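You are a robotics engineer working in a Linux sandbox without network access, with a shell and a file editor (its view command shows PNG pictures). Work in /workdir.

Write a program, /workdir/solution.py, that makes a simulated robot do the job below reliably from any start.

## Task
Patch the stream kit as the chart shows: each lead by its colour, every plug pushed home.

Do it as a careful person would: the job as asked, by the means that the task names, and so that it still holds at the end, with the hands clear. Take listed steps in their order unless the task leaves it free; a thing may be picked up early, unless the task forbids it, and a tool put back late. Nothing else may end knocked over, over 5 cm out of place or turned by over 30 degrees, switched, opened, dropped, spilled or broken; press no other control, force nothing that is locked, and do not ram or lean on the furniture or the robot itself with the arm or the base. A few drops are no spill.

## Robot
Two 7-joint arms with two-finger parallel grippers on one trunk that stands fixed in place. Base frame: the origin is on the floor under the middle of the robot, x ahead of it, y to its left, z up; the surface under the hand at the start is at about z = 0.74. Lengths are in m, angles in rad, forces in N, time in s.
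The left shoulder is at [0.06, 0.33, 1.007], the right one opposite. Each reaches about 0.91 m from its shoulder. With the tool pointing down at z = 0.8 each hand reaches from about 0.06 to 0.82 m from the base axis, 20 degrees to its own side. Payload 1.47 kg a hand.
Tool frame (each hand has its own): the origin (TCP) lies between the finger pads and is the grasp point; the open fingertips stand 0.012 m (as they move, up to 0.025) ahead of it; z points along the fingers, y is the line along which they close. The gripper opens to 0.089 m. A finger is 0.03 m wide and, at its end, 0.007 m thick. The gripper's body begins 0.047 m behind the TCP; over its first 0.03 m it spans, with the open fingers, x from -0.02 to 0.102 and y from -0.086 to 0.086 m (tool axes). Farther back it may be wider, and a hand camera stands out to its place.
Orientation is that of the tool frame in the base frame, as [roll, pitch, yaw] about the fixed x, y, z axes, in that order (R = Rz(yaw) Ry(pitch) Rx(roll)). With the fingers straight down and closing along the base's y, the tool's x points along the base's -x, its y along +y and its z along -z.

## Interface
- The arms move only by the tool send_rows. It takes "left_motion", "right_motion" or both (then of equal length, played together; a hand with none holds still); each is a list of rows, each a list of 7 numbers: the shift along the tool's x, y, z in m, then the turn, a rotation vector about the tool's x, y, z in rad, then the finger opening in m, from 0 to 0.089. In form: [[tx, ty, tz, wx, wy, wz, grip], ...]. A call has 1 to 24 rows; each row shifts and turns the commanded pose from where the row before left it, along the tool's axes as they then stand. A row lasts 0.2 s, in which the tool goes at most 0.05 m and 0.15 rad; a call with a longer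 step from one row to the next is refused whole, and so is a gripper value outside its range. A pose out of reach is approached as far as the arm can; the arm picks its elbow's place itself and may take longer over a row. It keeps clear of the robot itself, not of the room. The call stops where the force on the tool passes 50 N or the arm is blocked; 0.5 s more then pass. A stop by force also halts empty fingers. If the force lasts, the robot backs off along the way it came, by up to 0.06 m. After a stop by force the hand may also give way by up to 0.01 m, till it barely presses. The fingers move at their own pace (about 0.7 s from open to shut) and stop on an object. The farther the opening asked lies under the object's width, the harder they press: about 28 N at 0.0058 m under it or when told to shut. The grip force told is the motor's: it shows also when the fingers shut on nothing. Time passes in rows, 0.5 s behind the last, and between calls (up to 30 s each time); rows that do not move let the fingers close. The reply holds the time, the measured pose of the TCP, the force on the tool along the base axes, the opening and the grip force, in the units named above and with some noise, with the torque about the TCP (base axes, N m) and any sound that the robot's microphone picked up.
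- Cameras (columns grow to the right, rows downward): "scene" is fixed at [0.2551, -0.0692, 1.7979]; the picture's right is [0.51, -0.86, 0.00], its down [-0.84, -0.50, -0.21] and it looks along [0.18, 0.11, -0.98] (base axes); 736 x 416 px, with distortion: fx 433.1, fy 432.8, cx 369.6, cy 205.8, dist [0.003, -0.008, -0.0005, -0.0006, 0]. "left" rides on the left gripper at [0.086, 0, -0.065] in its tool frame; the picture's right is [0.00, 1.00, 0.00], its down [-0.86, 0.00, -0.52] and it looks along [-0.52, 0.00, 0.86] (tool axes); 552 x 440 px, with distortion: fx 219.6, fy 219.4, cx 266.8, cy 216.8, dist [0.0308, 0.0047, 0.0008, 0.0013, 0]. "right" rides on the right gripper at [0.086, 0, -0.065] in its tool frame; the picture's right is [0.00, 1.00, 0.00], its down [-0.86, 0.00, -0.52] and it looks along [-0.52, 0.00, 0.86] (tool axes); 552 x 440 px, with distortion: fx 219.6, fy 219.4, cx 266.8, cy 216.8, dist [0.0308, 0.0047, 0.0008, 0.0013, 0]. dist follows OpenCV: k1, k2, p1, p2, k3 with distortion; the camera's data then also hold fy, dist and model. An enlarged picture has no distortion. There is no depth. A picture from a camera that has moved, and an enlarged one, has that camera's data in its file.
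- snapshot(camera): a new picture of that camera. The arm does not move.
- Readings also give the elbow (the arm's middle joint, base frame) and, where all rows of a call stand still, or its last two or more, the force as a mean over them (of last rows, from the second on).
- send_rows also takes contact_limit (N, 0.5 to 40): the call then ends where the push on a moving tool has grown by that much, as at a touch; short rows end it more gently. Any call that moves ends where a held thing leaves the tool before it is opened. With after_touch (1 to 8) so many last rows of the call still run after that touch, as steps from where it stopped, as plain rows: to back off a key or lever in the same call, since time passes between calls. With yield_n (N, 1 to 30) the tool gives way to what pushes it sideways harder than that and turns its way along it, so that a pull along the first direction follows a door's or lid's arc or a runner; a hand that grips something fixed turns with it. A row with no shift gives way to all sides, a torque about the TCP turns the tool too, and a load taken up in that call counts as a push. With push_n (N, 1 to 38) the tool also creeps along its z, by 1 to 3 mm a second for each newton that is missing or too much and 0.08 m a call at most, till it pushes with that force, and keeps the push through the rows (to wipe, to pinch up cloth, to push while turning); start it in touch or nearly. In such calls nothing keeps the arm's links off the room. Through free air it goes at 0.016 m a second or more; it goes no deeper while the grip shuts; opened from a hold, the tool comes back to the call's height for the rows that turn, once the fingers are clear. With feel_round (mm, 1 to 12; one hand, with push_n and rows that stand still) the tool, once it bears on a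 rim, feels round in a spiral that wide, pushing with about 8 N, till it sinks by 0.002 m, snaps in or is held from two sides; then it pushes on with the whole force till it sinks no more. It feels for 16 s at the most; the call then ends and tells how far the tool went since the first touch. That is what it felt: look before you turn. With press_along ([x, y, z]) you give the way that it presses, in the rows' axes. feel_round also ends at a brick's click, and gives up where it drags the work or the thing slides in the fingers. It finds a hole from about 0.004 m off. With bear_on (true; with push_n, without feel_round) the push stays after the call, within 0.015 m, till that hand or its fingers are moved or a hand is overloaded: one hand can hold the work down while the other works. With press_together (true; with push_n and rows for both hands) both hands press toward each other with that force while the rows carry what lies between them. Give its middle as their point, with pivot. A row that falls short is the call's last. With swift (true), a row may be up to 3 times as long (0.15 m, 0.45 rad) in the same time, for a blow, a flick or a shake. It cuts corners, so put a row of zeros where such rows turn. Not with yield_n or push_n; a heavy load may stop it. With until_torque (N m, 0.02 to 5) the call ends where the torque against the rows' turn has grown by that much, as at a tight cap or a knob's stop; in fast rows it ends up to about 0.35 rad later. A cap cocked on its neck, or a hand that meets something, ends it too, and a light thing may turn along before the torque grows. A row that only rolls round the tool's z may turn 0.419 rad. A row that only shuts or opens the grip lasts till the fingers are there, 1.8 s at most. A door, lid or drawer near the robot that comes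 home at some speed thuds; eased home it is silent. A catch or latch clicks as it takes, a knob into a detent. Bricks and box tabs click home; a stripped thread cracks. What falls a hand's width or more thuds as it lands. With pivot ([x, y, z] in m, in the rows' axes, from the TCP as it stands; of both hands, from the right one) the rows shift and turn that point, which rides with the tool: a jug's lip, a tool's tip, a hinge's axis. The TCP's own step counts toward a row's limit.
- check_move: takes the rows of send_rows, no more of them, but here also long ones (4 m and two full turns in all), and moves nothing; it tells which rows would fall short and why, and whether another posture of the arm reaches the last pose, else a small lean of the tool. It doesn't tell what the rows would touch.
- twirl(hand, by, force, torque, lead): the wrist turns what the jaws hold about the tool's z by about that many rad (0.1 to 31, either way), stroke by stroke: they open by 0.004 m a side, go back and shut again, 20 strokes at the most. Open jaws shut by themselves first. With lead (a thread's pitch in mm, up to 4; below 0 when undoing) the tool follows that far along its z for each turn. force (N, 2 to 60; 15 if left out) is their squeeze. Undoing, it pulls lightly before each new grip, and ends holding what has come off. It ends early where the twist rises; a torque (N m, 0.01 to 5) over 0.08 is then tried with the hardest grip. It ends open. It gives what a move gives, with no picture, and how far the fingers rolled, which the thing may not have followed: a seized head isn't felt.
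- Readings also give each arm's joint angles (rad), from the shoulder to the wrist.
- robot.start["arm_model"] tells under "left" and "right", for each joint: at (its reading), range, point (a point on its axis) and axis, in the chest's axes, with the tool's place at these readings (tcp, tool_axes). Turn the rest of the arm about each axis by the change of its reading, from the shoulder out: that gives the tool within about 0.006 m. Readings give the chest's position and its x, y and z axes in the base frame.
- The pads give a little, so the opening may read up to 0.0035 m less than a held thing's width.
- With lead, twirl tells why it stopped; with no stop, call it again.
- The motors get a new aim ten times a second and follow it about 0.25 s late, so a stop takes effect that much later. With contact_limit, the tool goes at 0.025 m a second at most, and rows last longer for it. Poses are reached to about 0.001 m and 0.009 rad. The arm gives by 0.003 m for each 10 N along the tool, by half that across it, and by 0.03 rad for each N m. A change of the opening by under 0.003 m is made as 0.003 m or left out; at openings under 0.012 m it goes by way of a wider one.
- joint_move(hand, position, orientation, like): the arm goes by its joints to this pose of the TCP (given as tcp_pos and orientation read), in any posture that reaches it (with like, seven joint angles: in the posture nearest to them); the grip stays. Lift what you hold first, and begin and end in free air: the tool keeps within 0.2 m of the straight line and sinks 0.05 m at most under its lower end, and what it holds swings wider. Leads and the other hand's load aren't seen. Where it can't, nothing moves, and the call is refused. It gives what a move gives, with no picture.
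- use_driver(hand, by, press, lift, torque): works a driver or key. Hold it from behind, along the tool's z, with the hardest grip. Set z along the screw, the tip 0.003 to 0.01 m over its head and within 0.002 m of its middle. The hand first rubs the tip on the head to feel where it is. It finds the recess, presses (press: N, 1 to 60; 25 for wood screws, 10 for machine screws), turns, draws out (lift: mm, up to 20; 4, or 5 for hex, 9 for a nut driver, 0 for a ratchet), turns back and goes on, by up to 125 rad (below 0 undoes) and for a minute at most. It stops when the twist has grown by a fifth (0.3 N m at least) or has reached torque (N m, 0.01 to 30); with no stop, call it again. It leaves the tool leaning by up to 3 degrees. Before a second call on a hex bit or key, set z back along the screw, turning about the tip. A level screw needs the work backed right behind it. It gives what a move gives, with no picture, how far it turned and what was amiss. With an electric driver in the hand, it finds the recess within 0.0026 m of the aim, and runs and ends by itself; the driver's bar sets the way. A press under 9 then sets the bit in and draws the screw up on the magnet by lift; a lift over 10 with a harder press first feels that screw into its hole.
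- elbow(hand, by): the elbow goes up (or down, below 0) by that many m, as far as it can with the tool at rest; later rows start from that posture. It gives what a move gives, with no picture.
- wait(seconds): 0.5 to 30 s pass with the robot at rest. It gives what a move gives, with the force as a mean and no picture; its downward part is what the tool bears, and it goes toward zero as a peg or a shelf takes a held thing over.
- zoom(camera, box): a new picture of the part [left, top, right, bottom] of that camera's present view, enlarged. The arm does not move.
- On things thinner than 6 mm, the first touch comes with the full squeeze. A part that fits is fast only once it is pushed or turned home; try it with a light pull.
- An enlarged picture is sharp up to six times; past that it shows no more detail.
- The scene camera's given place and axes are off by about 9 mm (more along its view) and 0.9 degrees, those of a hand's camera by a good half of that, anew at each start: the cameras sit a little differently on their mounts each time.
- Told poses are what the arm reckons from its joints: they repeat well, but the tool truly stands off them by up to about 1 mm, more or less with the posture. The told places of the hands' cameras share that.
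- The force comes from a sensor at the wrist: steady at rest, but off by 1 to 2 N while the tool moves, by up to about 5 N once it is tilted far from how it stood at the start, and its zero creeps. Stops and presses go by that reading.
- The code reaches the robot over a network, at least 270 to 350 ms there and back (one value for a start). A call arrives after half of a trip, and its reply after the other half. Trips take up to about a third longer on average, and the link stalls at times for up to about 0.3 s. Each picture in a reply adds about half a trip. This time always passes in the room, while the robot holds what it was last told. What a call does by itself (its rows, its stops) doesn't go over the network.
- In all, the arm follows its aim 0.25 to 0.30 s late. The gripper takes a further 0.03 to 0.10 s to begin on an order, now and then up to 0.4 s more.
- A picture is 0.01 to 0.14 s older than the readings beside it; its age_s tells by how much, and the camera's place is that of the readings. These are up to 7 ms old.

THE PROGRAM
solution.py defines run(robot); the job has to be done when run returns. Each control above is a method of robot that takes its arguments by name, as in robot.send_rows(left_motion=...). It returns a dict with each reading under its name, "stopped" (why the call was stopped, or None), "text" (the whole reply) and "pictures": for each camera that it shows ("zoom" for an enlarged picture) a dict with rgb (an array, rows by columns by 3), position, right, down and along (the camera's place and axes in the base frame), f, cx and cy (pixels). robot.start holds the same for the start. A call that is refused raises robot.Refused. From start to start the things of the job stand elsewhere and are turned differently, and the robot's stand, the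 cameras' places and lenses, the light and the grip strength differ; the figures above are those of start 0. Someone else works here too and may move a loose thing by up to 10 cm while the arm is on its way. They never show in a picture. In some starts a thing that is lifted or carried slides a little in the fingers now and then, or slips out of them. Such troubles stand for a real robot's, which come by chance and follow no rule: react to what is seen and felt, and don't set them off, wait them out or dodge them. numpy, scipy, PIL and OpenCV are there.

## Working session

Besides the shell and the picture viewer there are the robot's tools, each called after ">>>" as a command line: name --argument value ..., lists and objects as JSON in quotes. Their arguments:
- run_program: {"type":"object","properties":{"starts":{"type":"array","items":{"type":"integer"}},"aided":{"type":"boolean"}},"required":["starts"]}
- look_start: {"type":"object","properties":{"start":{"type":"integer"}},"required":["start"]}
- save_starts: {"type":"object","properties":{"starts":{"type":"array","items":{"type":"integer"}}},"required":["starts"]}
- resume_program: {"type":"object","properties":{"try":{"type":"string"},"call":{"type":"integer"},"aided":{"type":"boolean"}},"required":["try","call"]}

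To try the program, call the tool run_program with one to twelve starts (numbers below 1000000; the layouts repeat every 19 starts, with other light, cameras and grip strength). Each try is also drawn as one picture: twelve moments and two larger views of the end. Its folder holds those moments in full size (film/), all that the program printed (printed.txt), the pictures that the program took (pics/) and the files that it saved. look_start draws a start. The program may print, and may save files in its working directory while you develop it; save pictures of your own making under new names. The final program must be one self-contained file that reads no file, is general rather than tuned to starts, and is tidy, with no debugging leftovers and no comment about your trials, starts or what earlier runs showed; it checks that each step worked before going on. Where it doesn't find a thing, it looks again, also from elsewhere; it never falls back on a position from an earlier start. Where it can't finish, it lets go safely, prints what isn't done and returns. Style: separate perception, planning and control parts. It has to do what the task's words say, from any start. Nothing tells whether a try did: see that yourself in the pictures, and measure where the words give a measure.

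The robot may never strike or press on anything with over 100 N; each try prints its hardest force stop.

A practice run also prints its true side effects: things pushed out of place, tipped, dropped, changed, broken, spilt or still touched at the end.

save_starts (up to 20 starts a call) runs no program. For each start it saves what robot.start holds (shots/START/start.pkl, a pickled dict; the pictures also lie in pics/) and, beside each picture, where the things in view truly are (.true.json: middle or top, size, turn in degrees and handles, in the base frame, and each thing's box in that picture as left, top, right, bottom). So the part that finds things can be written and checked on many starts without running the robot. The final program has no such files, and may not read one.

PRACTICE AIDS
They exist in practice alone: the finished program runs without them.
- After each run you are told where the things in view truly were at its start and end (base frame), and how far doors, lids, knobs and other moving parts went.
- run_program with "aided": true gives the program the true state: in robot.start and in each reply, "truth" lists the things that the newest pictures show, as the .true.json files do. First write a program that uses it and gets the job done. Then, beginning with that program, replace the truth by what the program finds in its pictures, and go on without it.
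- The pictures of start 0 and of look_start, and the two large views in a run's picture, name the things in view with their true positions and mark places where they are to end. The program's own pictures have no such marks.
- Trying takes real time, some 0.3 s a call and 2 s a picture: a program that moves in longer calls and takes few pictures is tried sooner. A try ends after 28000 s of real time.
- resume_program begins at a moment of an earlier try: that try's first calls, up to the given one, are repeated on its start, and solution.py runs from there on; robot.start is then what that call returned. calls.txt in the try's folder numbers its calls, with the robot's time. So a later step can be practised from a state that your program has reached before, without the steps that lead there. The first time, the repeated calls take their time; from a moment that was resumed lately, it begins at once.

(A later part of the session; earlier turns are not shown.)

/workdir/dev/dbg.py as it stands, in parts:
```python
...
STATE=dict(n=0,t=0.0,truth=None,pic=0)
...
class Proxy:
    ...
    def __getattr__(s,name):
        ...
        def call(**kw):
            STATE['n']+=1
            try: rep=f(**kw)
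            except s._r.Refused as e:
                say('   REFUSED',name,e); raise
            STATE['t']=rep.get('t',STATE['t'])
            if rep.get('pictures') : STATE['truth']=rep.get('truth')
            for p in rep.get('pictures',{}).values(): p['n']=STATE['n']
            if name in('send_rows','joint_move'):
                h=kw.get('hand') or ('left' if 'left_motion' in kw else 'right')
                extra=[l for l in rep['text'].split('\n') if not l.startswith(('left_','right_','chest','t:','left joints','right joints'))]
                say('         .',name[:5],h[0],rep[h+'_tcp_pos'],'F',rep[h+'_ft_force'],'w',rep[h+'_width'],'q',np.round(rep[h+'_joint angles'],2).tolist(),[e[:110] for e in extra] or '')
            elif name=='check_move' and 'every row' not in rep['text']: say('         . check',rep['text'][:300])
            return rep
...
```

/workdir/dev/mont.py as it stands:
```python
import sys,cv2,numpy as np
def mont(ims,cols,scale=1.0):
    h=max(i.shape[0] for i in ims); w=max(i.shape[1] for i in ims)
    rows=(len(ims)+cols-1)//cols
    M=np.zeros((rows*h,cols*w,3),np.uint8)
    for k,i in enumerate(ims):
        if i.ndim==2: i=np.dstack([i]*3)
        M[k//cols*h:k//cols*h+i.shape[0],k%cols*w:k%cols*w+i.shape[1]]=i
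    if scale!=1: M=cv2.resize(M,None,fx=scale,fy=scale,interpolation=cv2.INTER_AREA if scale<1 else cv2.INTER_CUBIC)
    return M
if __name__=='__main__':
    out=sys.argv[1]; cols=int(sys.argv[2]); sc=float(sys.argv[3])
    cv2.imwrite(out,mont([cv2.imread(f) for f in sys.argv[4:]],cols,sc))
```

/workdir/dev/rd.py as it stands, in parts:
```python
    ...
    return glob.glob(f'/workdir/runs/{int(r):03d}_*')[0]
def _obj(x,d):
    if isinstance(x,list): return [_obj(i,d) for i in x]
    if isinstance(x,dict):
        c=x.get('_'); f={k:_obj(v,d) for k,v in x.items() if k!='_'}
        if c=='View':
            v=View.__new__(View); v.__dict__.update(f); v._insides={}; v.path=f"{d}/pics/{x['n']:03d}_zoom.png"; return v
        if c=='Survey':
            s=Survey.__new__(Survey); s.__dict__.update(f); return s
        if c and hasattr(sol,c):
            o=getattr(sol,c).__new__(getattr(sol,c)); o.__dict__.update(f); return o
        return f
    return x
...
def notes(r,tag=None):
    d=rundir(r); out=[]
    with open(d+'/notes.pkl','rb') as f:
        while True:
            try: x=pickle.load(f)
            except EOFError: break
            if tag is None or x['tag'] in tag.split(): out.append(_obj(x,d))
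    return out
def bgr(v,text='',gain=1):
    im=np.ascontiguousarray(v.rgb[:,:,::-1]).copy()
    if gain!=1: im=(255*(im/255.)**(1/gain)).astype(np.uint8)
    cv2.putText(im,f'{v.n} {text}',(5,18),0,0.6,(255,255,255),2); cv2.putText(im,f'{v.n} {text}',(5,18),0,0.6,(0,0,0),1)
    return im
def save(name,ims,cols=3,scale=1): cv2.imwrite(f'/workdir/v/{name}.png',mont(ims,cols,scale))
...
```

View /workdir/v/a.png

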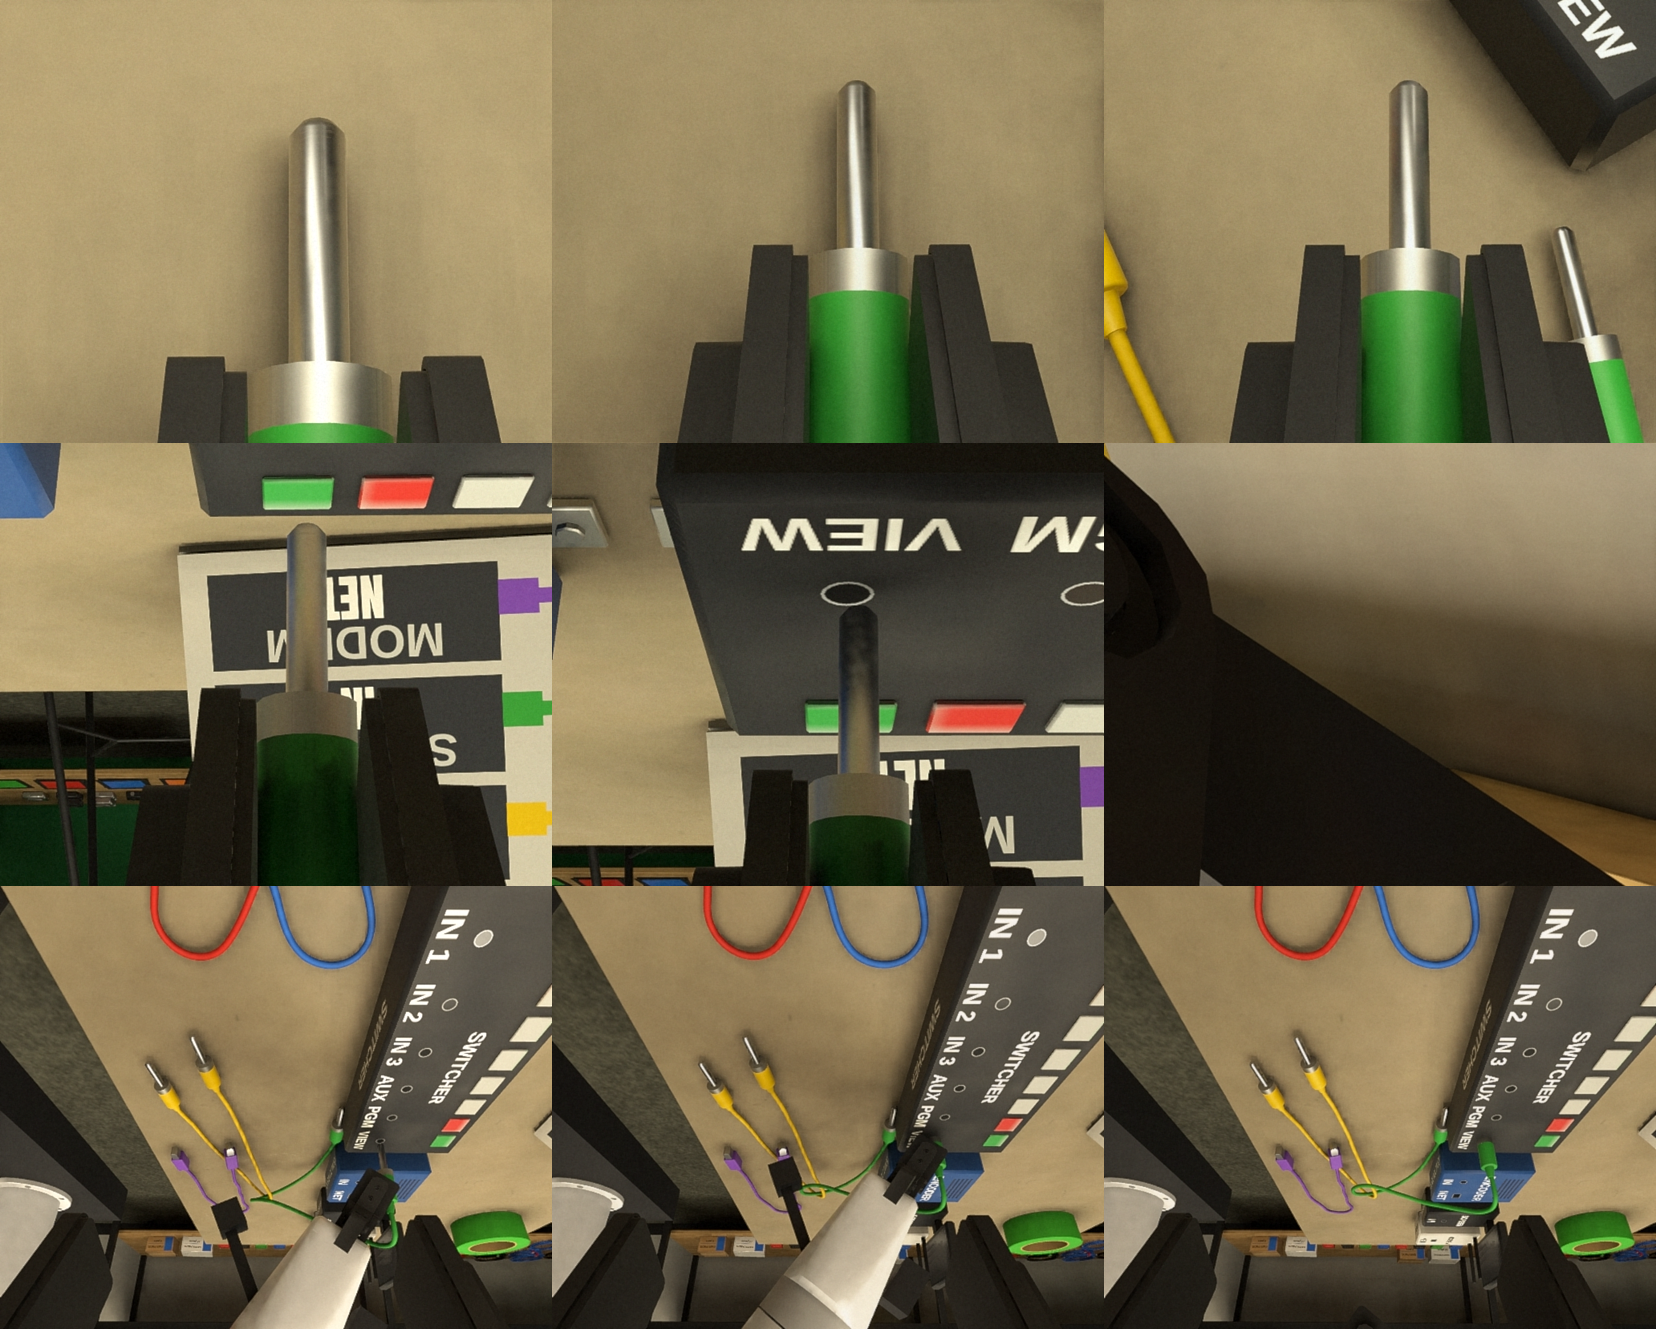

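```bash
cd /workdir; ls runs/012_start0/pics | grep png | tr '\n' ' '; grep -c zoom runs/012_start0/calls.txt; sed -n 70,82p runs/012_start0/calls.txt; sed -n '/\[ 66/,/\[ 96/p' runs/012_start0/dbg.txt | cut -c1-200
```

```text
000_left.png 000_right.png 000_scene.png 011_zoom.png 013_zoom.png 015_zoom.png 018_zoom.png 020_zoom.png 024_zoom.png 027_zoom.png 030_zoom.png 035_zoom.png 037_zoom.png 040_zoom.png 043_zoom.png 046_zoom.png 049_zoom.png 053_zoom.png 055_zoom.png 058_zoom.png 060_zoom.png 063_zoom.png 065_zoom.png 067_zoom.png 070_zoom.png 072_zoom.png 075_zoom.png 077_zoom.png 080_zoom.png 085_zoom.png 090_zoom.png 093_zoom.png 096_zoom.png 098_zoom.png 119_zoom.png 123_zoom.png 127_zoom.png 130_zoom.png 132_zoom.png 134_zoom.png 139_zoom.png 144_zoom.png 146_zoom.png 149_zoom.png 151_zoom.png 204_zoom.png 206_zoom.png 209_zoom.png 211_zoom.png 213_zoom.png 215_zoom.png 217_zoom.png 219_zoom.png 224_zoom.png 228_zoom.png 230_zoom.png 233_zoom.png 235_zoom.png 254_zoom.png 257_zoom.png 262_zoom.png 264_zoom.png 266_zoom.png 268_zoom.png 270_zoom.png 272_zoom.png 274_zoom.png 276_zoom.png 279_zoom.png 281_zoom.png 284_zoom.png 287_zoom.png 290_zoom.png 294_zoom.png 296_zoom.png 298_zoom.png 300_zoom.png 302_zoom.png 304_zoom.png 307_zoom.png 310_zoom.png 312_zoom.png 314_zoom.png 318_zoom.png 322_zoom.png 325_zoom.png 327_zoom.png 329_zoom.png 355_zoom.png 359_zoom.png 363_zoom.png 365_zoom.png 367_zoom.png 369_zoom.png 374_zoom.png 378_zoom.png 380_zoom.png 382_zoom.png 384_zoom.png 421_zoom.png 423_zoom.png 426_zoom.png 428_zoom.png 432_zoom.png 436_zoom.png 438_zoom.png 440_zoom.png 442_zoom.png 474_zoom.png 477_zoom.png 481_zoom.png 483_zoom.png 485_zoom.png 487_zoom.png 489_zoom.png 491_zoom.png 493_zoom.png 495_zoom.png 500_zoom.png 504_zoom.png 506_zoom.png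 508_zoom.png 510_zoom.png 532_zoom.png 535_zoom.png 539_zoom.png 541_zoom.png 543_zoom.png 545_zoom.png 547_zoom.png 550_zoom.png 552_zoom.png 554_zoom.png 556_zoom.png 558_zoom.png 560_zoom.png 562_zoom.png 134
70 108.9 s send_rows
71 110.6 s send_rows
72 111.8 s send_rows
73 112.2 s zoom
74 115.8 s send_rows
75 116.1 s zoom
76 123.5 s send_rows
77 123.9 s zoom
78 127.8 s send_rows
79 128.1 s zoom
80 129.5 s send_rows
81 130.8 s send_rows
82 132.0 s send_rows
[ 66  101.8]          . joint r [0.4887, -0.1755, 0.8878] F [-0.2, -0.2, -0.3] w 0.0299 q [-0.08, -0.06, 0.15, 2.61, 1.78, 0.8, -2.45] 
[ 68  106.6]          . send_ r [0.4898, -0.1757, 0.8025] F [-0.5, 0.2, -0.4] w 0.0328 q [-0.08, 0.23, 0.14, 2.55, 1.96, 0.84, -2.77] 
[ 69  106.6]    relook 0.93 moved [-0.601   0.5514  0.0038] 0.2
[ 70  108.9]          . send_ r [0.488, -0.1751, 0.7847] F [-0.6, -0.2, 0.2] w 0.0328 q [-0.08, 0.3, 0.13, 2.53, 1.98, 0.86, -2.82] 
[ 71  110.6]          . send_ r [0.4889, -0.1749, 0.7668] F [-0.2, 0.0, -0.4] w 0.0328 q [-0.12, 0.36, 0.17, 2.51, 2.0, 0.86, -2.88] 
[ 72  111.8]          . send_ r [0.488, -0.1753, 0.7672] F [-0.4, -0.3, 0.0] w 0.0148 q [-0.12, 0.36, 0.17, 2.51, 2.0, 0.87, -2.9] 
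[ 74  115.8]          . send_ r [0.4879, -0.1749, 0.8281] F [-0.3, 0.0, -0.4] w 0.0148 q [-0.12, 0.14, 0.18, 2.57, 1.91, 0.83, -2.7] 
[ 76  123.5]          . send_ r [0.5048, -0.3078, 0.884] F [0.4, 0.0, -0.3] w 0.0148 q [-0.06, -0.0, 0.3, 2.36, -0.72, 0.82, -1.25] 
[ 78  127.8]          . send_ r [0.554, -0.3078, 0.8575] F [0.1, -0.1, 0.1] w 0.0148 q [-0.05, 0.2, 0.27, 2.2, -0.81, 0.8, -1.2] 
[ 79  127.8]       socket SCREEN IN 1.51 [-0.3  0.3]
[ 79  127.8]       socket SCREEN IN 1.4 [-0.6  0.3]
[ 79  127.8]    socket off [-0.4247  0.3201 -0.0144] 2
[ 80  129.5]          . send_ r [0.5547, -0.3074, 0.8527] F [0.7, -0.2, 0.2] w 0.0148 q [-0.05, 0.21, 0.27, 2.2, -0.82, 0.79, -1.2] 
[ 81  130.8]          . send_ r [0.5537, -0.3065, 0.8528] F [0.4, -0.5, -0.1] w 0.0148 q [-0.05, 0.21, 0.27, 2.2, -0.82, 0.8, -1.19] 
[ 82  132.0]          . send_ r [0.5545, -0.3072, 0.8526] F [0.1, -0.3, -0.4] w 0.0148 q [-0.05, 0.22, 0.27, 2.2, -0.81, 0.81, -1.2] 
[ 83  133.4]          . send_ r [0.5536, -0.3083, 0.8436] F [1.4, -1.2, 0.1] w 0.0148 q [-0.05, 0.22, 0.26, 2.21, -0.85, 0.77, -1.17] 
[ 83  133.4]    probe 0 0 [-0.3868 -1.0615 -0.0049]
[ 83  133.4]    push [ 1.3 -1.1  0. ] 24.0 False
[ 84  134.7]          . send_ r [0.5539, -0.308, 0.8374] F [-0.3, 1.4, 0.3] w 0.0148 q [-0.05, 0.24, 0.26, 2.21, -0.85, 0.76, -1.16] 
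[ 84  134.7]    push [-0.4  1.5  0.2] 17.8 False
[ 85  136.0]          . send_ r [0.5548, -0.3089, 0.8349] F [-3.5, 2.0, 6.6] w 0.0148 q [-0.05, 0.25, 0.25, 2.21, -0.87, 0.76, -1.15] 
[ 85  136.0]    push [-3.6  2.1  6.5] 15.3 False
[ 86  137.2]          . send_ r [0.5552, -0.309, 0.832] F [-6.5, 2.8, 12.2] w 0.0148 q [-0.04, 0.26, 0.25, 2.21, -0.88, 0.76, -1.13] 
[ 86  137.2]    push [-6.6  2.9 12.1] 12.4 False
[ 87  138.5]          . send_ r [0.5551, -0.3089, 0.8275] F [-8.5, 4.0, 15.8] w 0.0148 q [-0.04, 0.26, 0.25, 2.21, -0.9, 0.75, -1.12] 
[ 87  138.5]    push [-8.6  4.1 15.7] 7.9 False
[ 88  139.7]          . send_ r [0.5546, -0.3086, 0.8225] F [-6.0, 4.3, 13.8] w 0.0148 q [-0.04, 0.28, 0.24, 2.21, -0.91, 0.74, -1.11] 
[ 88  139.7]    push [-6.1  4.4 13.7] 2.9 False
[ 89  141.0]          . send_ r [0.5548, -0.3089, 0.8202] F [-5.2, 4.8, 13.8] w 0.0148 q [-0.04, 0.28, 0.24, 2.21, -0.92, 0.74, -1.1] 
[ 89  141.0]    push [-5.3  4.9 13.7] 0.6 False
[ 90  142.2]          . send_ r [0.5545, -0.3089, 0.8182] F [-4.1, 3.6, 13.5] w 0.0148 q [-0.04, 0.28, 0.24, 2.21, -0.92, 0.74, -1.09] 
[ 90  142.2]    push [-4.2  3.7 13.4] -1.4 False
[ 91  143.5]          . send_ r [0.5546, -0.3088, 0.8164] F [-4.1, 3.6, 14.0] w 0.0148 q [-0.04, 0.29, 0.24, 2.21, -0.93, 0.73, -1.09] ['heard: snap']
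[ 91  143.5]    push [-4.2  3.7 13.9] -3.2 True
[ 92  144.8]          . send_ r [0.5546, -0.3087, 0.8159] F [-5.4, 3.4, 16.4] w 0.0148 q [-0.03, 0.29, 0.24, 2.21, -0.93, 0.73, -1.08] 
[ 92  144.8]    push [-5.5  3.5 16.3] -3.7 True
[ 93  146.0]          . send_ r [0.5546, -0.3087, 0.8159] F [-5.0, 3.7, 18.5] w 0.0148 q [-0.03, 0.29, 0.24, 2.21, -0.93, 0.73, -1.08] 
[ 93  146.0]    push [-5.1  3.8 18.4] -3.7 True
[ 94  147.2]          . send_ r [0.5546, -0.3087, 0.8159] F [-6.8, 3.4, 22.3] w 0.0148 q [-0.03, 0.29, 0.24, 2.21, -0.93, 0.73, -1.08] 
[ 94  147.2]    push [-6.9  3.5 22.2] -3.7 True
[ 95  148.5]          . send_ r [0.5544, -0.3089, 0.8159] F [2.7, 1.5, 11.1] w 0.0148 q [-0.03, 0.29, 0.23, 2.22, -0.94, 0.73, -1.07] 
[ 96  149.8]          . send_ r [0.5543, -0.309, 0.816] F [4.2, 1.4, 5.8] w 0.0148 q [-0.04, 0.28, 0.23, 2.22, -0.93, 0.72, -1.08] 
```

```bash
cd /workdir; python3 - <<'E'
s=open('dev/rd.py').read()
s=s.replace('''v.path=f"{d}/pics/{x['n']:03d}_zoom.png"; return v''','''v.path=picmap(d)[x['n']]; return v''')
s=s.replace("def _obj(x,d):","""import functools
@functools.lru_cache(None)
def picmap(d):
    ns=[int(l.split()[0]) for l in open(d+'/calls.txt') if l.split()[-1]=='zoom']
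    fs=sorted(glob.glob(d+'/pics/*_zoom.png'),key=lambda f:int(os.path.basename(f).split('_')[0]))
    assert len(ns)==len(fs),(len(ns),len(fs))
    return dict(zip(ns,fs))
def _obj(x,d):""")
open('dev/rd.py','w').write(s)
s=open('dev/dbg.py').read()
s=s.replace("            for p in rep.get('pictures',{}).values(): p['n']=STATE['n']\n","            for p in rep.get('pictures',{}).values(): p['n']=STATE['n']\n            if name in('send_rows','joint_move'): pickle.dump(dict(tag='call',n=STATE['n'],name=name,kw=kw,rep={k:v for k,v in rep.items() if k not in('pictures','truth','text')}),_log)\n")
open('dev/dbg.py','w').write(s)
E
python3 - <<'E'
import sys; sys.path.insert(0,'dev')
from rd import *
ims=[]
for x in notes(12,'lifted hover home released'):
    v=x.get('view') or x['views'][1]
    if x['n'] in range(70,102) or x['n'] in range(110,130) or x['n'] in range(280,318) or x['n'] in range(385,430) or x['n'] in range(330,345):
        ims.append(bgr(v,x['tag'],1.4))
save('a',ims,4,0.9)
E
```

```text
(no output)
```

View /workdir/v/a.png

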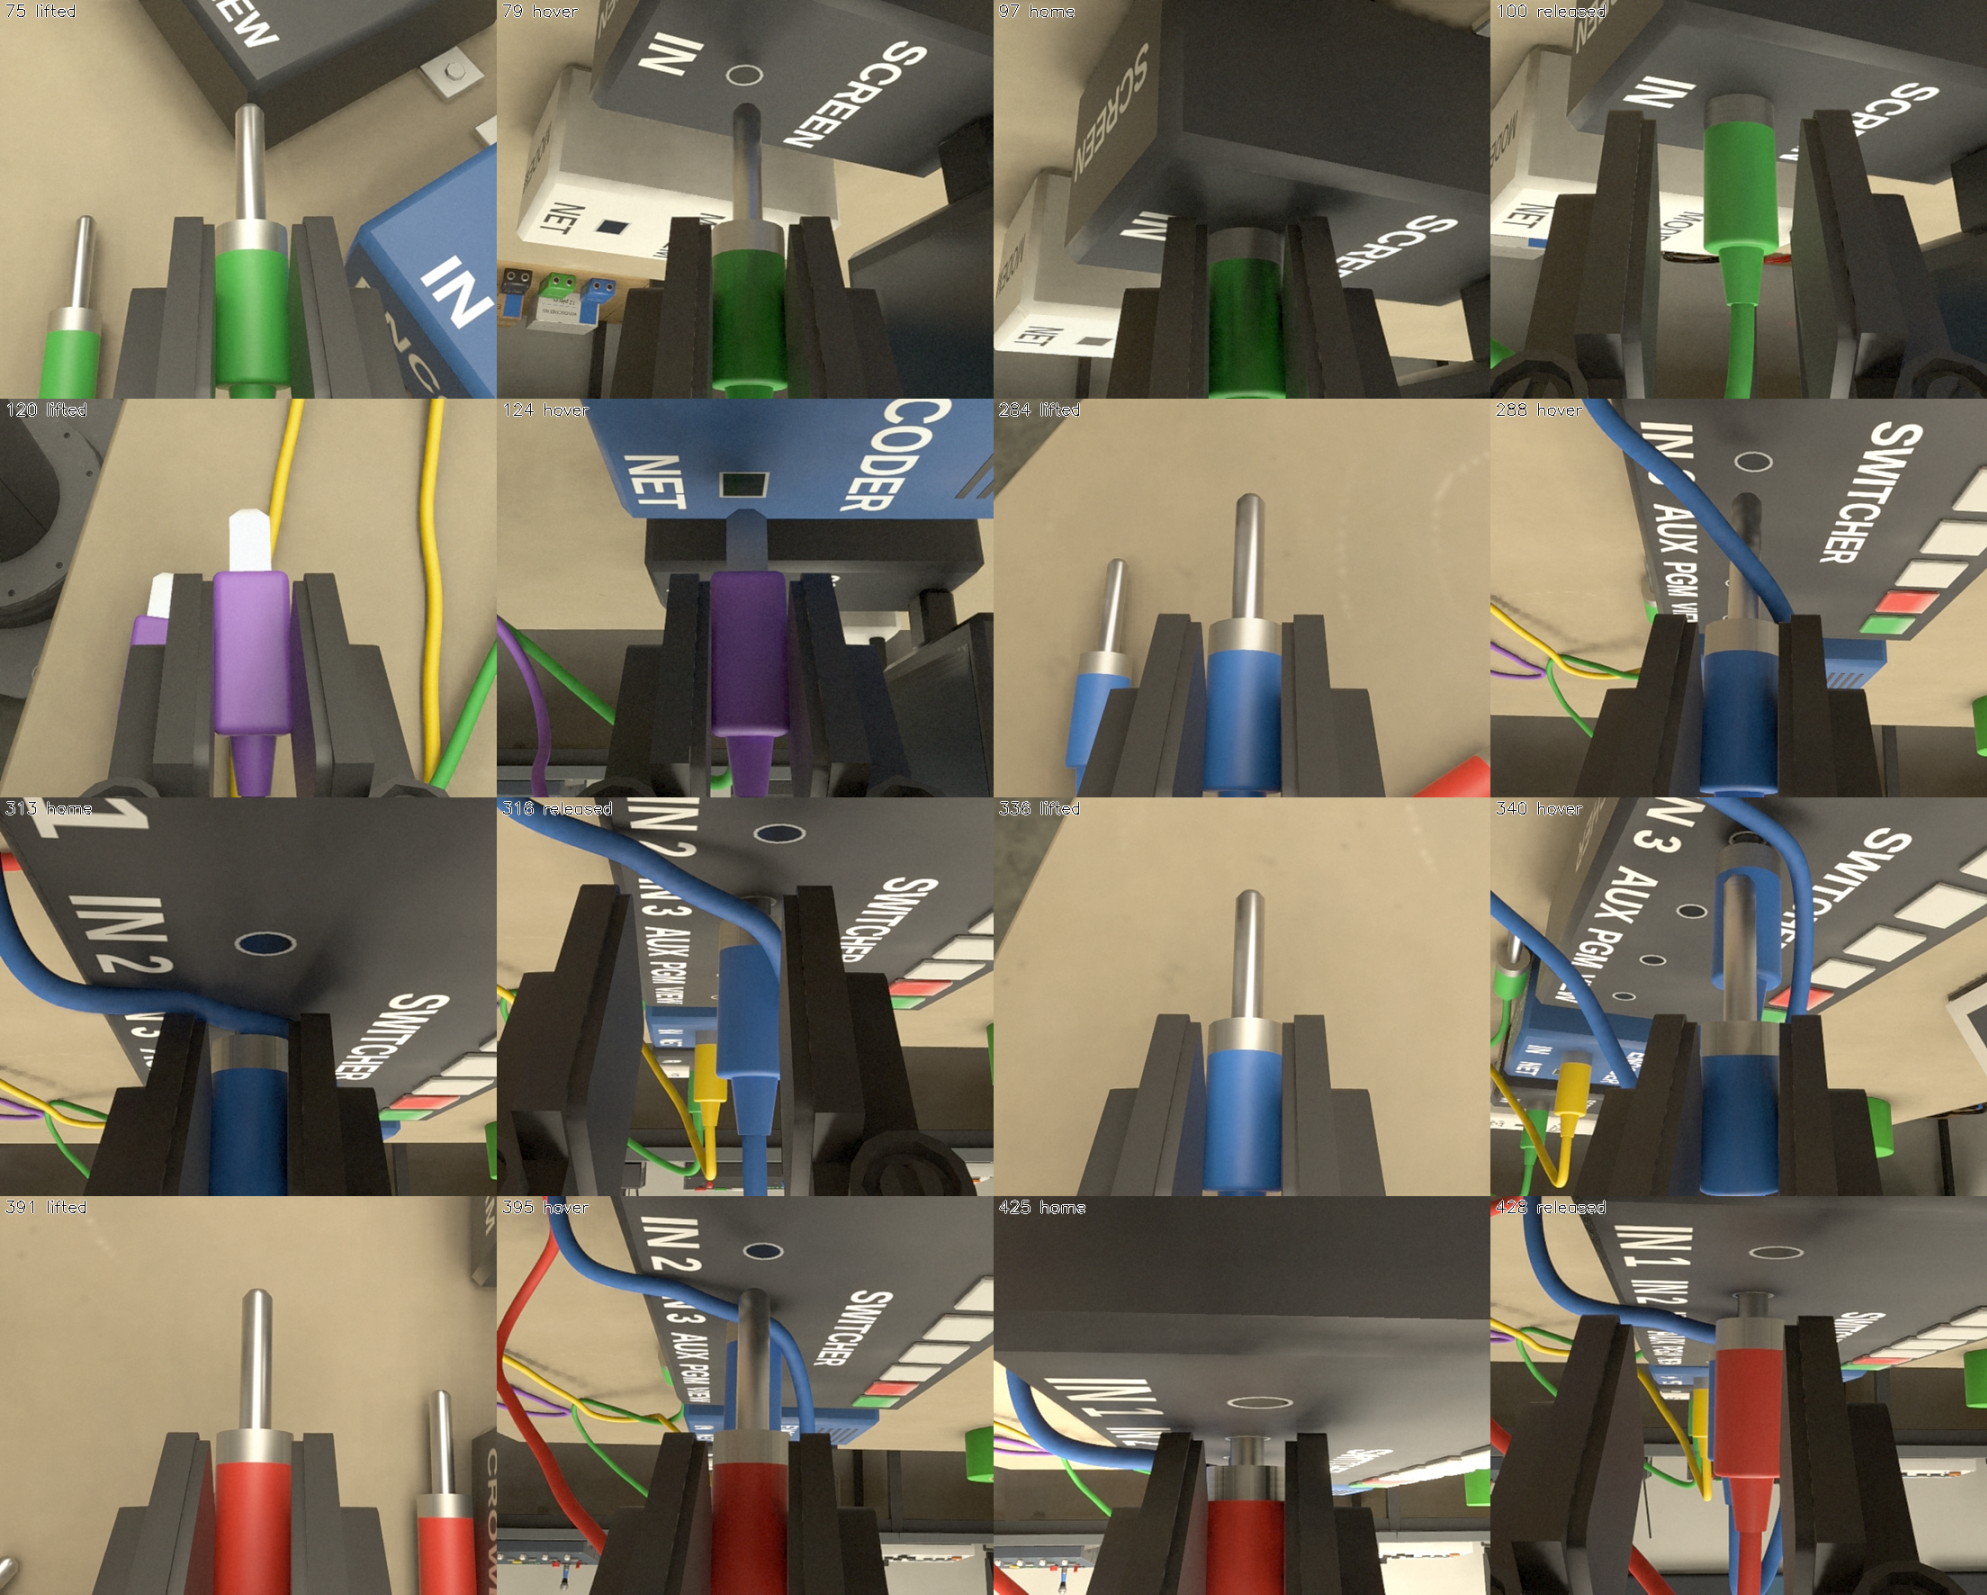

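```bash
cd /workdir; cat > solution.py <<'E'
import numpy as np
from scipy.spatial.transform import Rotation as Rot
np.set_printoptions(precision=2,suppress=True,linewidth=200)
def run(robot):
    s=robot.start; print([k for k in s])
    R=Rot.from_euler('xyz',s['right_orientation']).as_matrix(); p0=np.array(s['right_tcp_pos'])
    cum=np.zeros(3)
    for d in [(0,0,0),(-2,0,0),(-2,0,0),(2,0,0),(2,0,0),(0,2,0),(0,2,0),(0,-2,0),(0,-2,0),(0,0,2),(0,0,2),(0,0,-2),(0,0,-2),(0,0,-2),(0,0,2),(0,0,0),(0,0,0)]:
        d=np.array(d,float); cum+=d
        r=robot.send_rows(right_motion=[[*(R.T@d/1000),0,0,0,0.0],[0]*7,[0]*7])
        R1=Rot.from_euler('xyz',r['right_orientation']).as_matrix()
        print(cum,(np.array(r['right_tcp_pos'])-p0)*1000,r['right_ft_force'],r['right_moment'],Rot.from_matrix(R1@R.T).as_rotvec()*1000,r['right_joint angles'])
E
```

```text
(no output)
```

>>> resume_program --try "012_start0" --call 92 --aided true

```text
start 0: the program ran to its end; ended at 170 s after 17 calls; force stops 0; side effects: feed green lead b is still touched; picture: runs/013_start0/film.png
truly, at the start (base frame, m): red lead middle [0.439, 0.171, 0.745]; red plug middle [0.478, 0.304, 0.747], turned -26.0 degrees; red plug middle [0.519, 0.283, 0.747], turned -24.0 degrees; blue lead middle [0.459, 0.162, 0.744]; blue plug middle [0.369, 0.271, 0.748], turned -57.0 degrees; blue plug middle [0.41, 0.288, 0.748], turned -62.0 degrees; yellow lead middle [0.381, -0.182, 0.744]; yellow plug middle [0.362, -0.045, 0.747], turned 180.0 degrees; yellow plug middle [0.407, -0.048, 0.747], turned 177.0 degrees; green lead middle [0.412, -0.257, 0.744]; green plug middle [0.461, -0.13, 0.748], turned 162.0 degrees; green plug middle [0.503, -0.152, 0.747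], turned 3.0 degrees; purple lead middle [0.371, -0.319, 0.745]; purple plug middle [0.336, -0.197, 0.747], turned -6.0 degrees; purple plug middle [0.359, -0.191, 0.752], turned -100.0 degrees
truly, at the end (base frame, m): red lead middle [0.439, 0.171, 0.745]; red plug middle [0.478, 0.304, 0.747], turned -26.0 degrees; red plug middle [0.519, 0.283, 0.747], turned -24.0 degrees; blue lead middle [0.459, 0.162, 0.744]; blue plug middle [0.369, 0.271, 0.748], turned -57.0 degrees; blue plug middle [0.41, 0.288, 0.748], turned -62.0 degrees; yellow lead middle [0.387, -0.183, 0.744]; yellow plug middle [0.359, -0.046, 0.748], turned -1.0 degrees; yellow plug middle [0.404, -0.048, 0.748], turned -2.0 degrees; green lead middle [0.455, -0.302, 0.779]; green plug middle [0.455, -0.124, 0.748], turned -31.0 degrees; green plug middle [0.562, -0.325, 0.79], turned -60.0 degrees; purple lead middle [0.367, -0.321, 0.745]; purple plug middle [0.336, -0.197, 0.747], turned -32.0 degrees; purple plug middle [0.362, -0.193, 0.752], turned -156.0 degrees; gaffer tape roll middle [0.87, -0.46, 0.764], turned -90.0 degrees
', 'right_joint angles', 'right_elbow', "right joints allow a turn about the tool's z of", 'chest position', 'chest axes', 'truth', 'pictures', 'arm_model']
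[0. 0. 0.] [0. 0. 0.] [-5.6, 3.4, 16.4] [-0.24, 0.04, -0.07] [0. 0. 0.] [-0.033, 0.29, 0.236, 2.211, -0.929, 0.733, -1.082]
[-2.  0.  0.] [-0.2 -0.1  0. ] [-0.5, 3.3, 13.6] [-0.2, -0.02, 0.04] [ 0.57 -3.57  2.99] [-0.033, 0.286, 0.236, 2.217, -0.935, 0.726, -1.079]
[-4.  0.  0.] [-0.5 -0.2 -0.2] [4.1, 3.5, 11.7] [-0.22, -0.11, 0.1] [ 0.96 -9.13  5.97] [-0.033, 0.283, 0.234, 2.224, -0.944, 0.717, -1.072]
[-2.  0.  0.] [-0.3 -0.2 -0.2] [0.1, 3.5, 13.4] [-0.18, -0.07, 0.01] [ 1.66 -5.93  2.48] [-0.035, 0.284, 0.234, 2.22, -0.939, 0.723, -1.077]
[0. 0. 0.] [ 0.  -0.1 -0.2] [-4.2, 3.6, 15.2] [-0.18, 0.06, -0.08] [ 0.91  0.42 -1.  ] [-0.033, 0.29, 0.236, 2.213, -0.929, 0.731, -1.084]
[0. 2. 0.] [ 0.   0.1 -0.4] [-4.3, 1.0, 15.4] [-0.22, 0.09, -0.08] [ 0.17  2.   -4.99] [-0.031, 0.291, 0.236, 2.21, -0.927, 0.737, -1.082]
[0. 4. 0.] [ 0.   0.1 -0.4] [-3.4, -0.1, 15.1] [-0.24, 0.08, -0.08] [-1.64  1.15 -4.99] [-0.031, 0.291, 0.236, 2.21, -0.927, 0.738, -1.08]
[0. 2. 0.] [ 0.   0.1 -0.4] [-4.5, 0.9, 15.5] [-0.24, 0.08, -0.09] [-1.64  1.15 -4.99] [-0.031, 0.291, 0.236, 2.21, -0.927, 0.738, -1.08]
[0. 0. 0.] [-0.1  0.  -0.4] [-5.2, 3.6, 15.4] [-0.26, 0.06, -0.09] [-1.64  1.15 -1.99] [-0.033, 0.291, 0.236, 2.211, -0.929, 0.735, -1.082]
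[0. 0. 2.] [-0.2  0.  -0.4] [-2.0, 4.3, 12.6] [-0.23, 0.04, -0.04] [0.91 0.42 1.  ] [-0.033, 0.288, 0.236, 2.215, -0.93, 0.73, -1.084]
[0. 0. 4.] [-0.1 -0.1 -0.4] [-2.0, 3.9, 9.4] [-0.17, -0.01, -0.02] [1.81 0.85 1.  ] [-0.035, 0.288, 0.236, 2.213, -0.927, 0.73, -1.087]
[0. 0. 2.] [-0.1 -0.1 -0.3] [-2.9, 3.7, 11.4] [-0.15, 0.05, -0.03] [1.81 0.85 1.  ] [-0.035, 0.29, 0.236, 2.213, -0.925, 0.731, -1.087]
[0. 0. 0.] [-0.1  0.  -0.4] [-4.7, 3.6, 15.5] [-0.16, 0.11, -0.08] [ 1.08  2.42 -1.99] [-0.035, 0.29, 0.236, 2.211, -0.925, 0.731, -1.087]
[ 0.  0. -2.] [-0.1  0.  -0.4] [-6.6, 3.2, 19.3] [-0.21, 0.16, -0.1] [ 0.17  2.   -3.99] [-0.033, 0.291, 0.236, 2.21, -0.927, 0.735, -1.084]
[0. 0. 0.] [-0.2  0.  -0.4] [-4.0, 3.9, 16.7] [-0.21, 0.1, -0.07] [ 0.91  0.42 -1.  ] [-0.033, 0.29, 0.236, 2.213, -0.93, 0.731, -1.082]
[0. 0. 0.] [-0.2  0.  -0.4] [-4.0, 4.0, 16.6] [-0.23, 0.09, -0.06] [ 0.91  0.42 -1.  ] [-0.033, 0.29, 0.236, 2.213, -0.93, 0.731, -1.082]
[0. 0. 0.] [-0.2  0.  -0.4] [-4.0, 4.0, 16.6] [-0.22, 0.09, -0.06] [ 0.91  0.42 -1.  ] [-0.033, 0.29, 0.236, 2.213, -0.93, 0.731, -1.082]
```

```bash
cd /workdir; ls; ls dev src runs 2>/dev/null | head -100; wc -l src/*; cat dev/build.sh; cat src/1_head.py
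```

```text
dev
pics
runs
shots
solution.py
src
start0
v
dev:
__pycache__
base.py
build.sh
dbg.py
geo1.py
geo2.py
geo3.py
geo4.py
kin2.py
mont.py
rd.py
sock.py
sol.py

runs:
002_start0
003_start0
004_start0
005_start0
006_start0
007_start0
008_start0
009_start0
010_start0
011_start0
012_start0
013_start0

src:
1_head.py
2_see.py
3_hold.py
4_plan.py
5_ctrl.py
  206 src/1_head.py
  317 src/2_see.py
   33 src/3_hold.py
  305 src/4_plan.py
  424 src/5_ctrl.py
 1285 total
#!/bin/bash
cd /workdir
if [ "$1" = final ]; then cat src/[1-9]_*.py | grep -v '#D$' > solution.py; else cat src/[1-9]_*.py > solution.py; fi
cat src/[1-9]_*.py > dev/sol.py
python3 -c "import ast;ast.parse(open('/workdir/solution.py').read())" && wc -l solution.py
"""Patch the stream kit: each lead goes into the two sockets that the chart names for its colour.

The hand cameras find the kit and are calibrated on its sockets. The sockets are then served from
right to left, so that the hand never leans over a finished plug and no finished cord spans a free
socket. A plug is taken from behind with the hand slanting down, turned upright, measured in the
fingers, felt into its socket and pushed home.
"""
from dataclasses import dataclass, replace
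from itertools import product

import cv2
import numpy as np
from scipy.optimize import least_squares
from scipy.spatial.transform import Rotation
import sys; sys.path.insert(0, '/workdir/dev'); from dbg import Proxy, note, say  #D

# ======================================================================================
# The job, and the shapes of the kit, the plugs and the hand
# ======================================================================================

MM = 0.001
DEG = np.pi / 180
UP = np.array([0.0, 0.0, 1.0])

PATCH_CHART = {
    "red": ("STAGE CAM OUT", "SWITCHER IN 2"),
    "blue": ("CROWD CAM OUT", "SWITCHER IN 3"),
    "yellow": ("SWITCHER PGM", "ENCODER IN"),
    "green": ("SWITCHER VIEW", "SCREEN IN"),
    "purple": ("ENCODER NET", "MODEM NET"),
}

# Kit frame, in mm: origin in the mouth of ENCODER IN, x to the back, y along the row, z up.
SOCKET_Y = {
    "MODEM NET": -257, "SCREEN IN": -147.3, "ENCODER NET": -44, "ENCODER IN": 0,
    "SWITCHER VIEW": 98, "SWITCHER PGM": 138, "SWITCHER AUX": 178, "SWITCHER IN 3": 218,
    "SWITCHER IN 2": 258, "SWITCHER IN 1": 298, "CROWD CAM OUT": 413.5, "STAGE CAM OUT": 544.5,
}
DEVICE_HEIGHT = 45 * MM
ENCODER = (-30, 80, -69, 25, -45, 0)
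KIT_SOLIDS = [  # x from, to, y from, to, z from, to
    (-30, 80, -290, -224, -45, 0), (-30, 80, -181, -114, -45, 0), ENCODER,
    (-30, 80, 70, 326, -45, 0), (-30, 80, 370, 457, -45, 0), (-30, 80, 501, 588, -45, 0),
    (64, 77, -206, -90, 0, 92),
    *[(65, 73, y - 4, y + 4, 0, 70) for y in (-277, -237, 383, 444, 514, 575)],
]
CHART_FOOT, CHART_LEAN, CHART_TOP = 85 * MM, 0.3, 225 * MM

# Hue range (degrees) and least saturation of each lead.
COLOURS = {"red": (-14, 20, 0.52), "yellow": (36, 66, 0.64), "green": (84, 150, 0.38),
           "blue": (192, 238, 0.36), "purple": (250, 312, 0.24)}

GRIP_RADIUS = 7.5 * MM
GRIP_LENGTH = 30 * MM
CORD_RADIUS = 2.3 * MM


@dataclass(frozen=True)
class Shape:
    """A kind of plug. Lengths are counted from the rear shoulder of its grip."""
    keyed: bool
    coloured: float
    length: float


JACK = Shape(keyed=False, coloured=24 * MM, length=60 * MM)
NET = Shape(keyed=True, coloured=30 * MM, length=43 * MM)

FINGER_HEEL = np.array([-15, 0, 24.5]) * MM  # the fingertip's corner away from the camera


def shape_for(socket):
    return NET if socket.endswith("NET") else JACK


def shape_of(colour):
    return shape_for(PATCH_CHART[colour][0])


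def hand_boxes(opening):
    """The hand as boxes in the tool frame, mirrored in y. The first two are the finger."""
    g = opening / MM / 2
    return np.array([
        (-15, 15, g, g + 7, -14, 24.5), (-9, 9, g, g + 12, -30, 18.5),
        (-12, 12, g, g + 24, -46, -22), (-8, 8, 0, 54 + 0.8 * g, -62, -38),
        (-31, 31, 0, 54, -90, -46), (-38, 38, 0, 54, -150, -90), (-55, 0, 0, 20, -127, -80),
        (73, 100, 0, 17, -100, -66), (90, 116, 0, 17, -105, -80), (0, 80, 0, 12, -140, -90),
        (-48, 48, 0, 48, -290, -150)]) * MM


# ======================================================================================
# Geometry
# ======================================================================================

def unit(v):
    return v / np.linalg.norm(v, axis=-1, keepdims=True)


def level(azimuth):
    """The level unit vector with this azimuth."""
    return np.array([np.cos(azimuth), np.sin(azimuth), 0.0])


def azimuth_of(v):
    return np.arctan2(v[1], v[0])


def turn(vector):
    return Rotation.from_rotvec(vector).as_matrix()


def turn_between(a, b):
    """The rotation vector from axes a to axes b, in the axes a."""
    return Rotation.from_matrix(a.T @ b).as_rotvec()


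def tool_axes(heading, lean):
    """Fingers down and the camera toward the azimuth heading, then leant to the camera's side."""
    x = np.cos(lean) * level(heading) - np.sin(lean) * UP
    z = -np.sin(lean) * level(heading) - np.cos(lean) * UP
    return np.column_stack([x, np.cross(z, x), z])


def box_corners(boxes):
    return np.array([corner for b in boxes for corner in product(b[0:2], b[2:4], b[4:6])])


def box_distance(points, boxes):
    """Signed distance of each point from the nearest of the boxes."""
    out = np.maximum(boxes[:, 0::2] - points[:, None], points[:, None] - boxes[:, 1::2])
    return (np.linalg.norm(np.maximum(out, 0), axis=2) + np.minimum(out.max(2), 0)).min(1)


@dataclass(frozen=True)
class Pose:
    p: np.ndarray
    R: np.ndarray

    def place(self, local):
        return self.p + local @ self.R.T

    def local(self, points):
        return (points - self.p) @ self.R

    def shifted(self, by):
        return Pose(self.p + by, self.R)

    def toward(self, other, share):
        return Pose(self.p + share * (other.p - self.p), self.R @ turn(share * turn_between(self.R, other.R)))

    def way_to(self, other, step, angle):
        """Evenly spaced poses up to and including the other."""
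        n = 1 + int(max(np.linalg.norm(other.p - self.p) / step,
                        np.linalg.norm(turn_between(self.R, other.R)) / angle))
        return [self.toward(other, (i + 1) / n) for i in range(n)]


class Kit(Pose):
    """Where the row of devices stands."""

    @property
    def table(self):
        return self.p[2] - DEVICE_HEIGHT

    @property
    def yaw(self):
        return azimuth_of(self.R[:, 0])

    def socket(self, name):
        return self.place(np.array([0, SOCKET_Y[name] * MM, 0]))


@dataclass(frozen=True)
class Plug:
    """A plug by the middle of its rear shoulder and the direction in which it points."""
    colour: str
    rear: np.ndarray
    axis: np.ndarray
    score: float = 1.0

    @property
    def shape(self):
        return shape_of(self.colour)

    @property
    def middle(self):
        return self.at(self.shape.coloured / 2)

    @property
    def tip(self):
        return self.at(self.shape.length)

    def at(self, s):
        return self.rear + np.multiply.outer(s, self.axis)

    def distance(self, points, start, end):
        """How far the points are from this stretch of the plug's axis."""
        return np.linalg.norm(points - self.at(np.clip((points - self.rear) @ self.axis, start, end)), axis=-1)

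    def seen_from(self, pose):
        return replace(self, rear=pose.local(self.rear), axis=self.axis @ pose.R)

    def carried_by(self, pose):
        return replace(self, rear=pose.place(self.rear), axis=pose.R @ self.axis)
```

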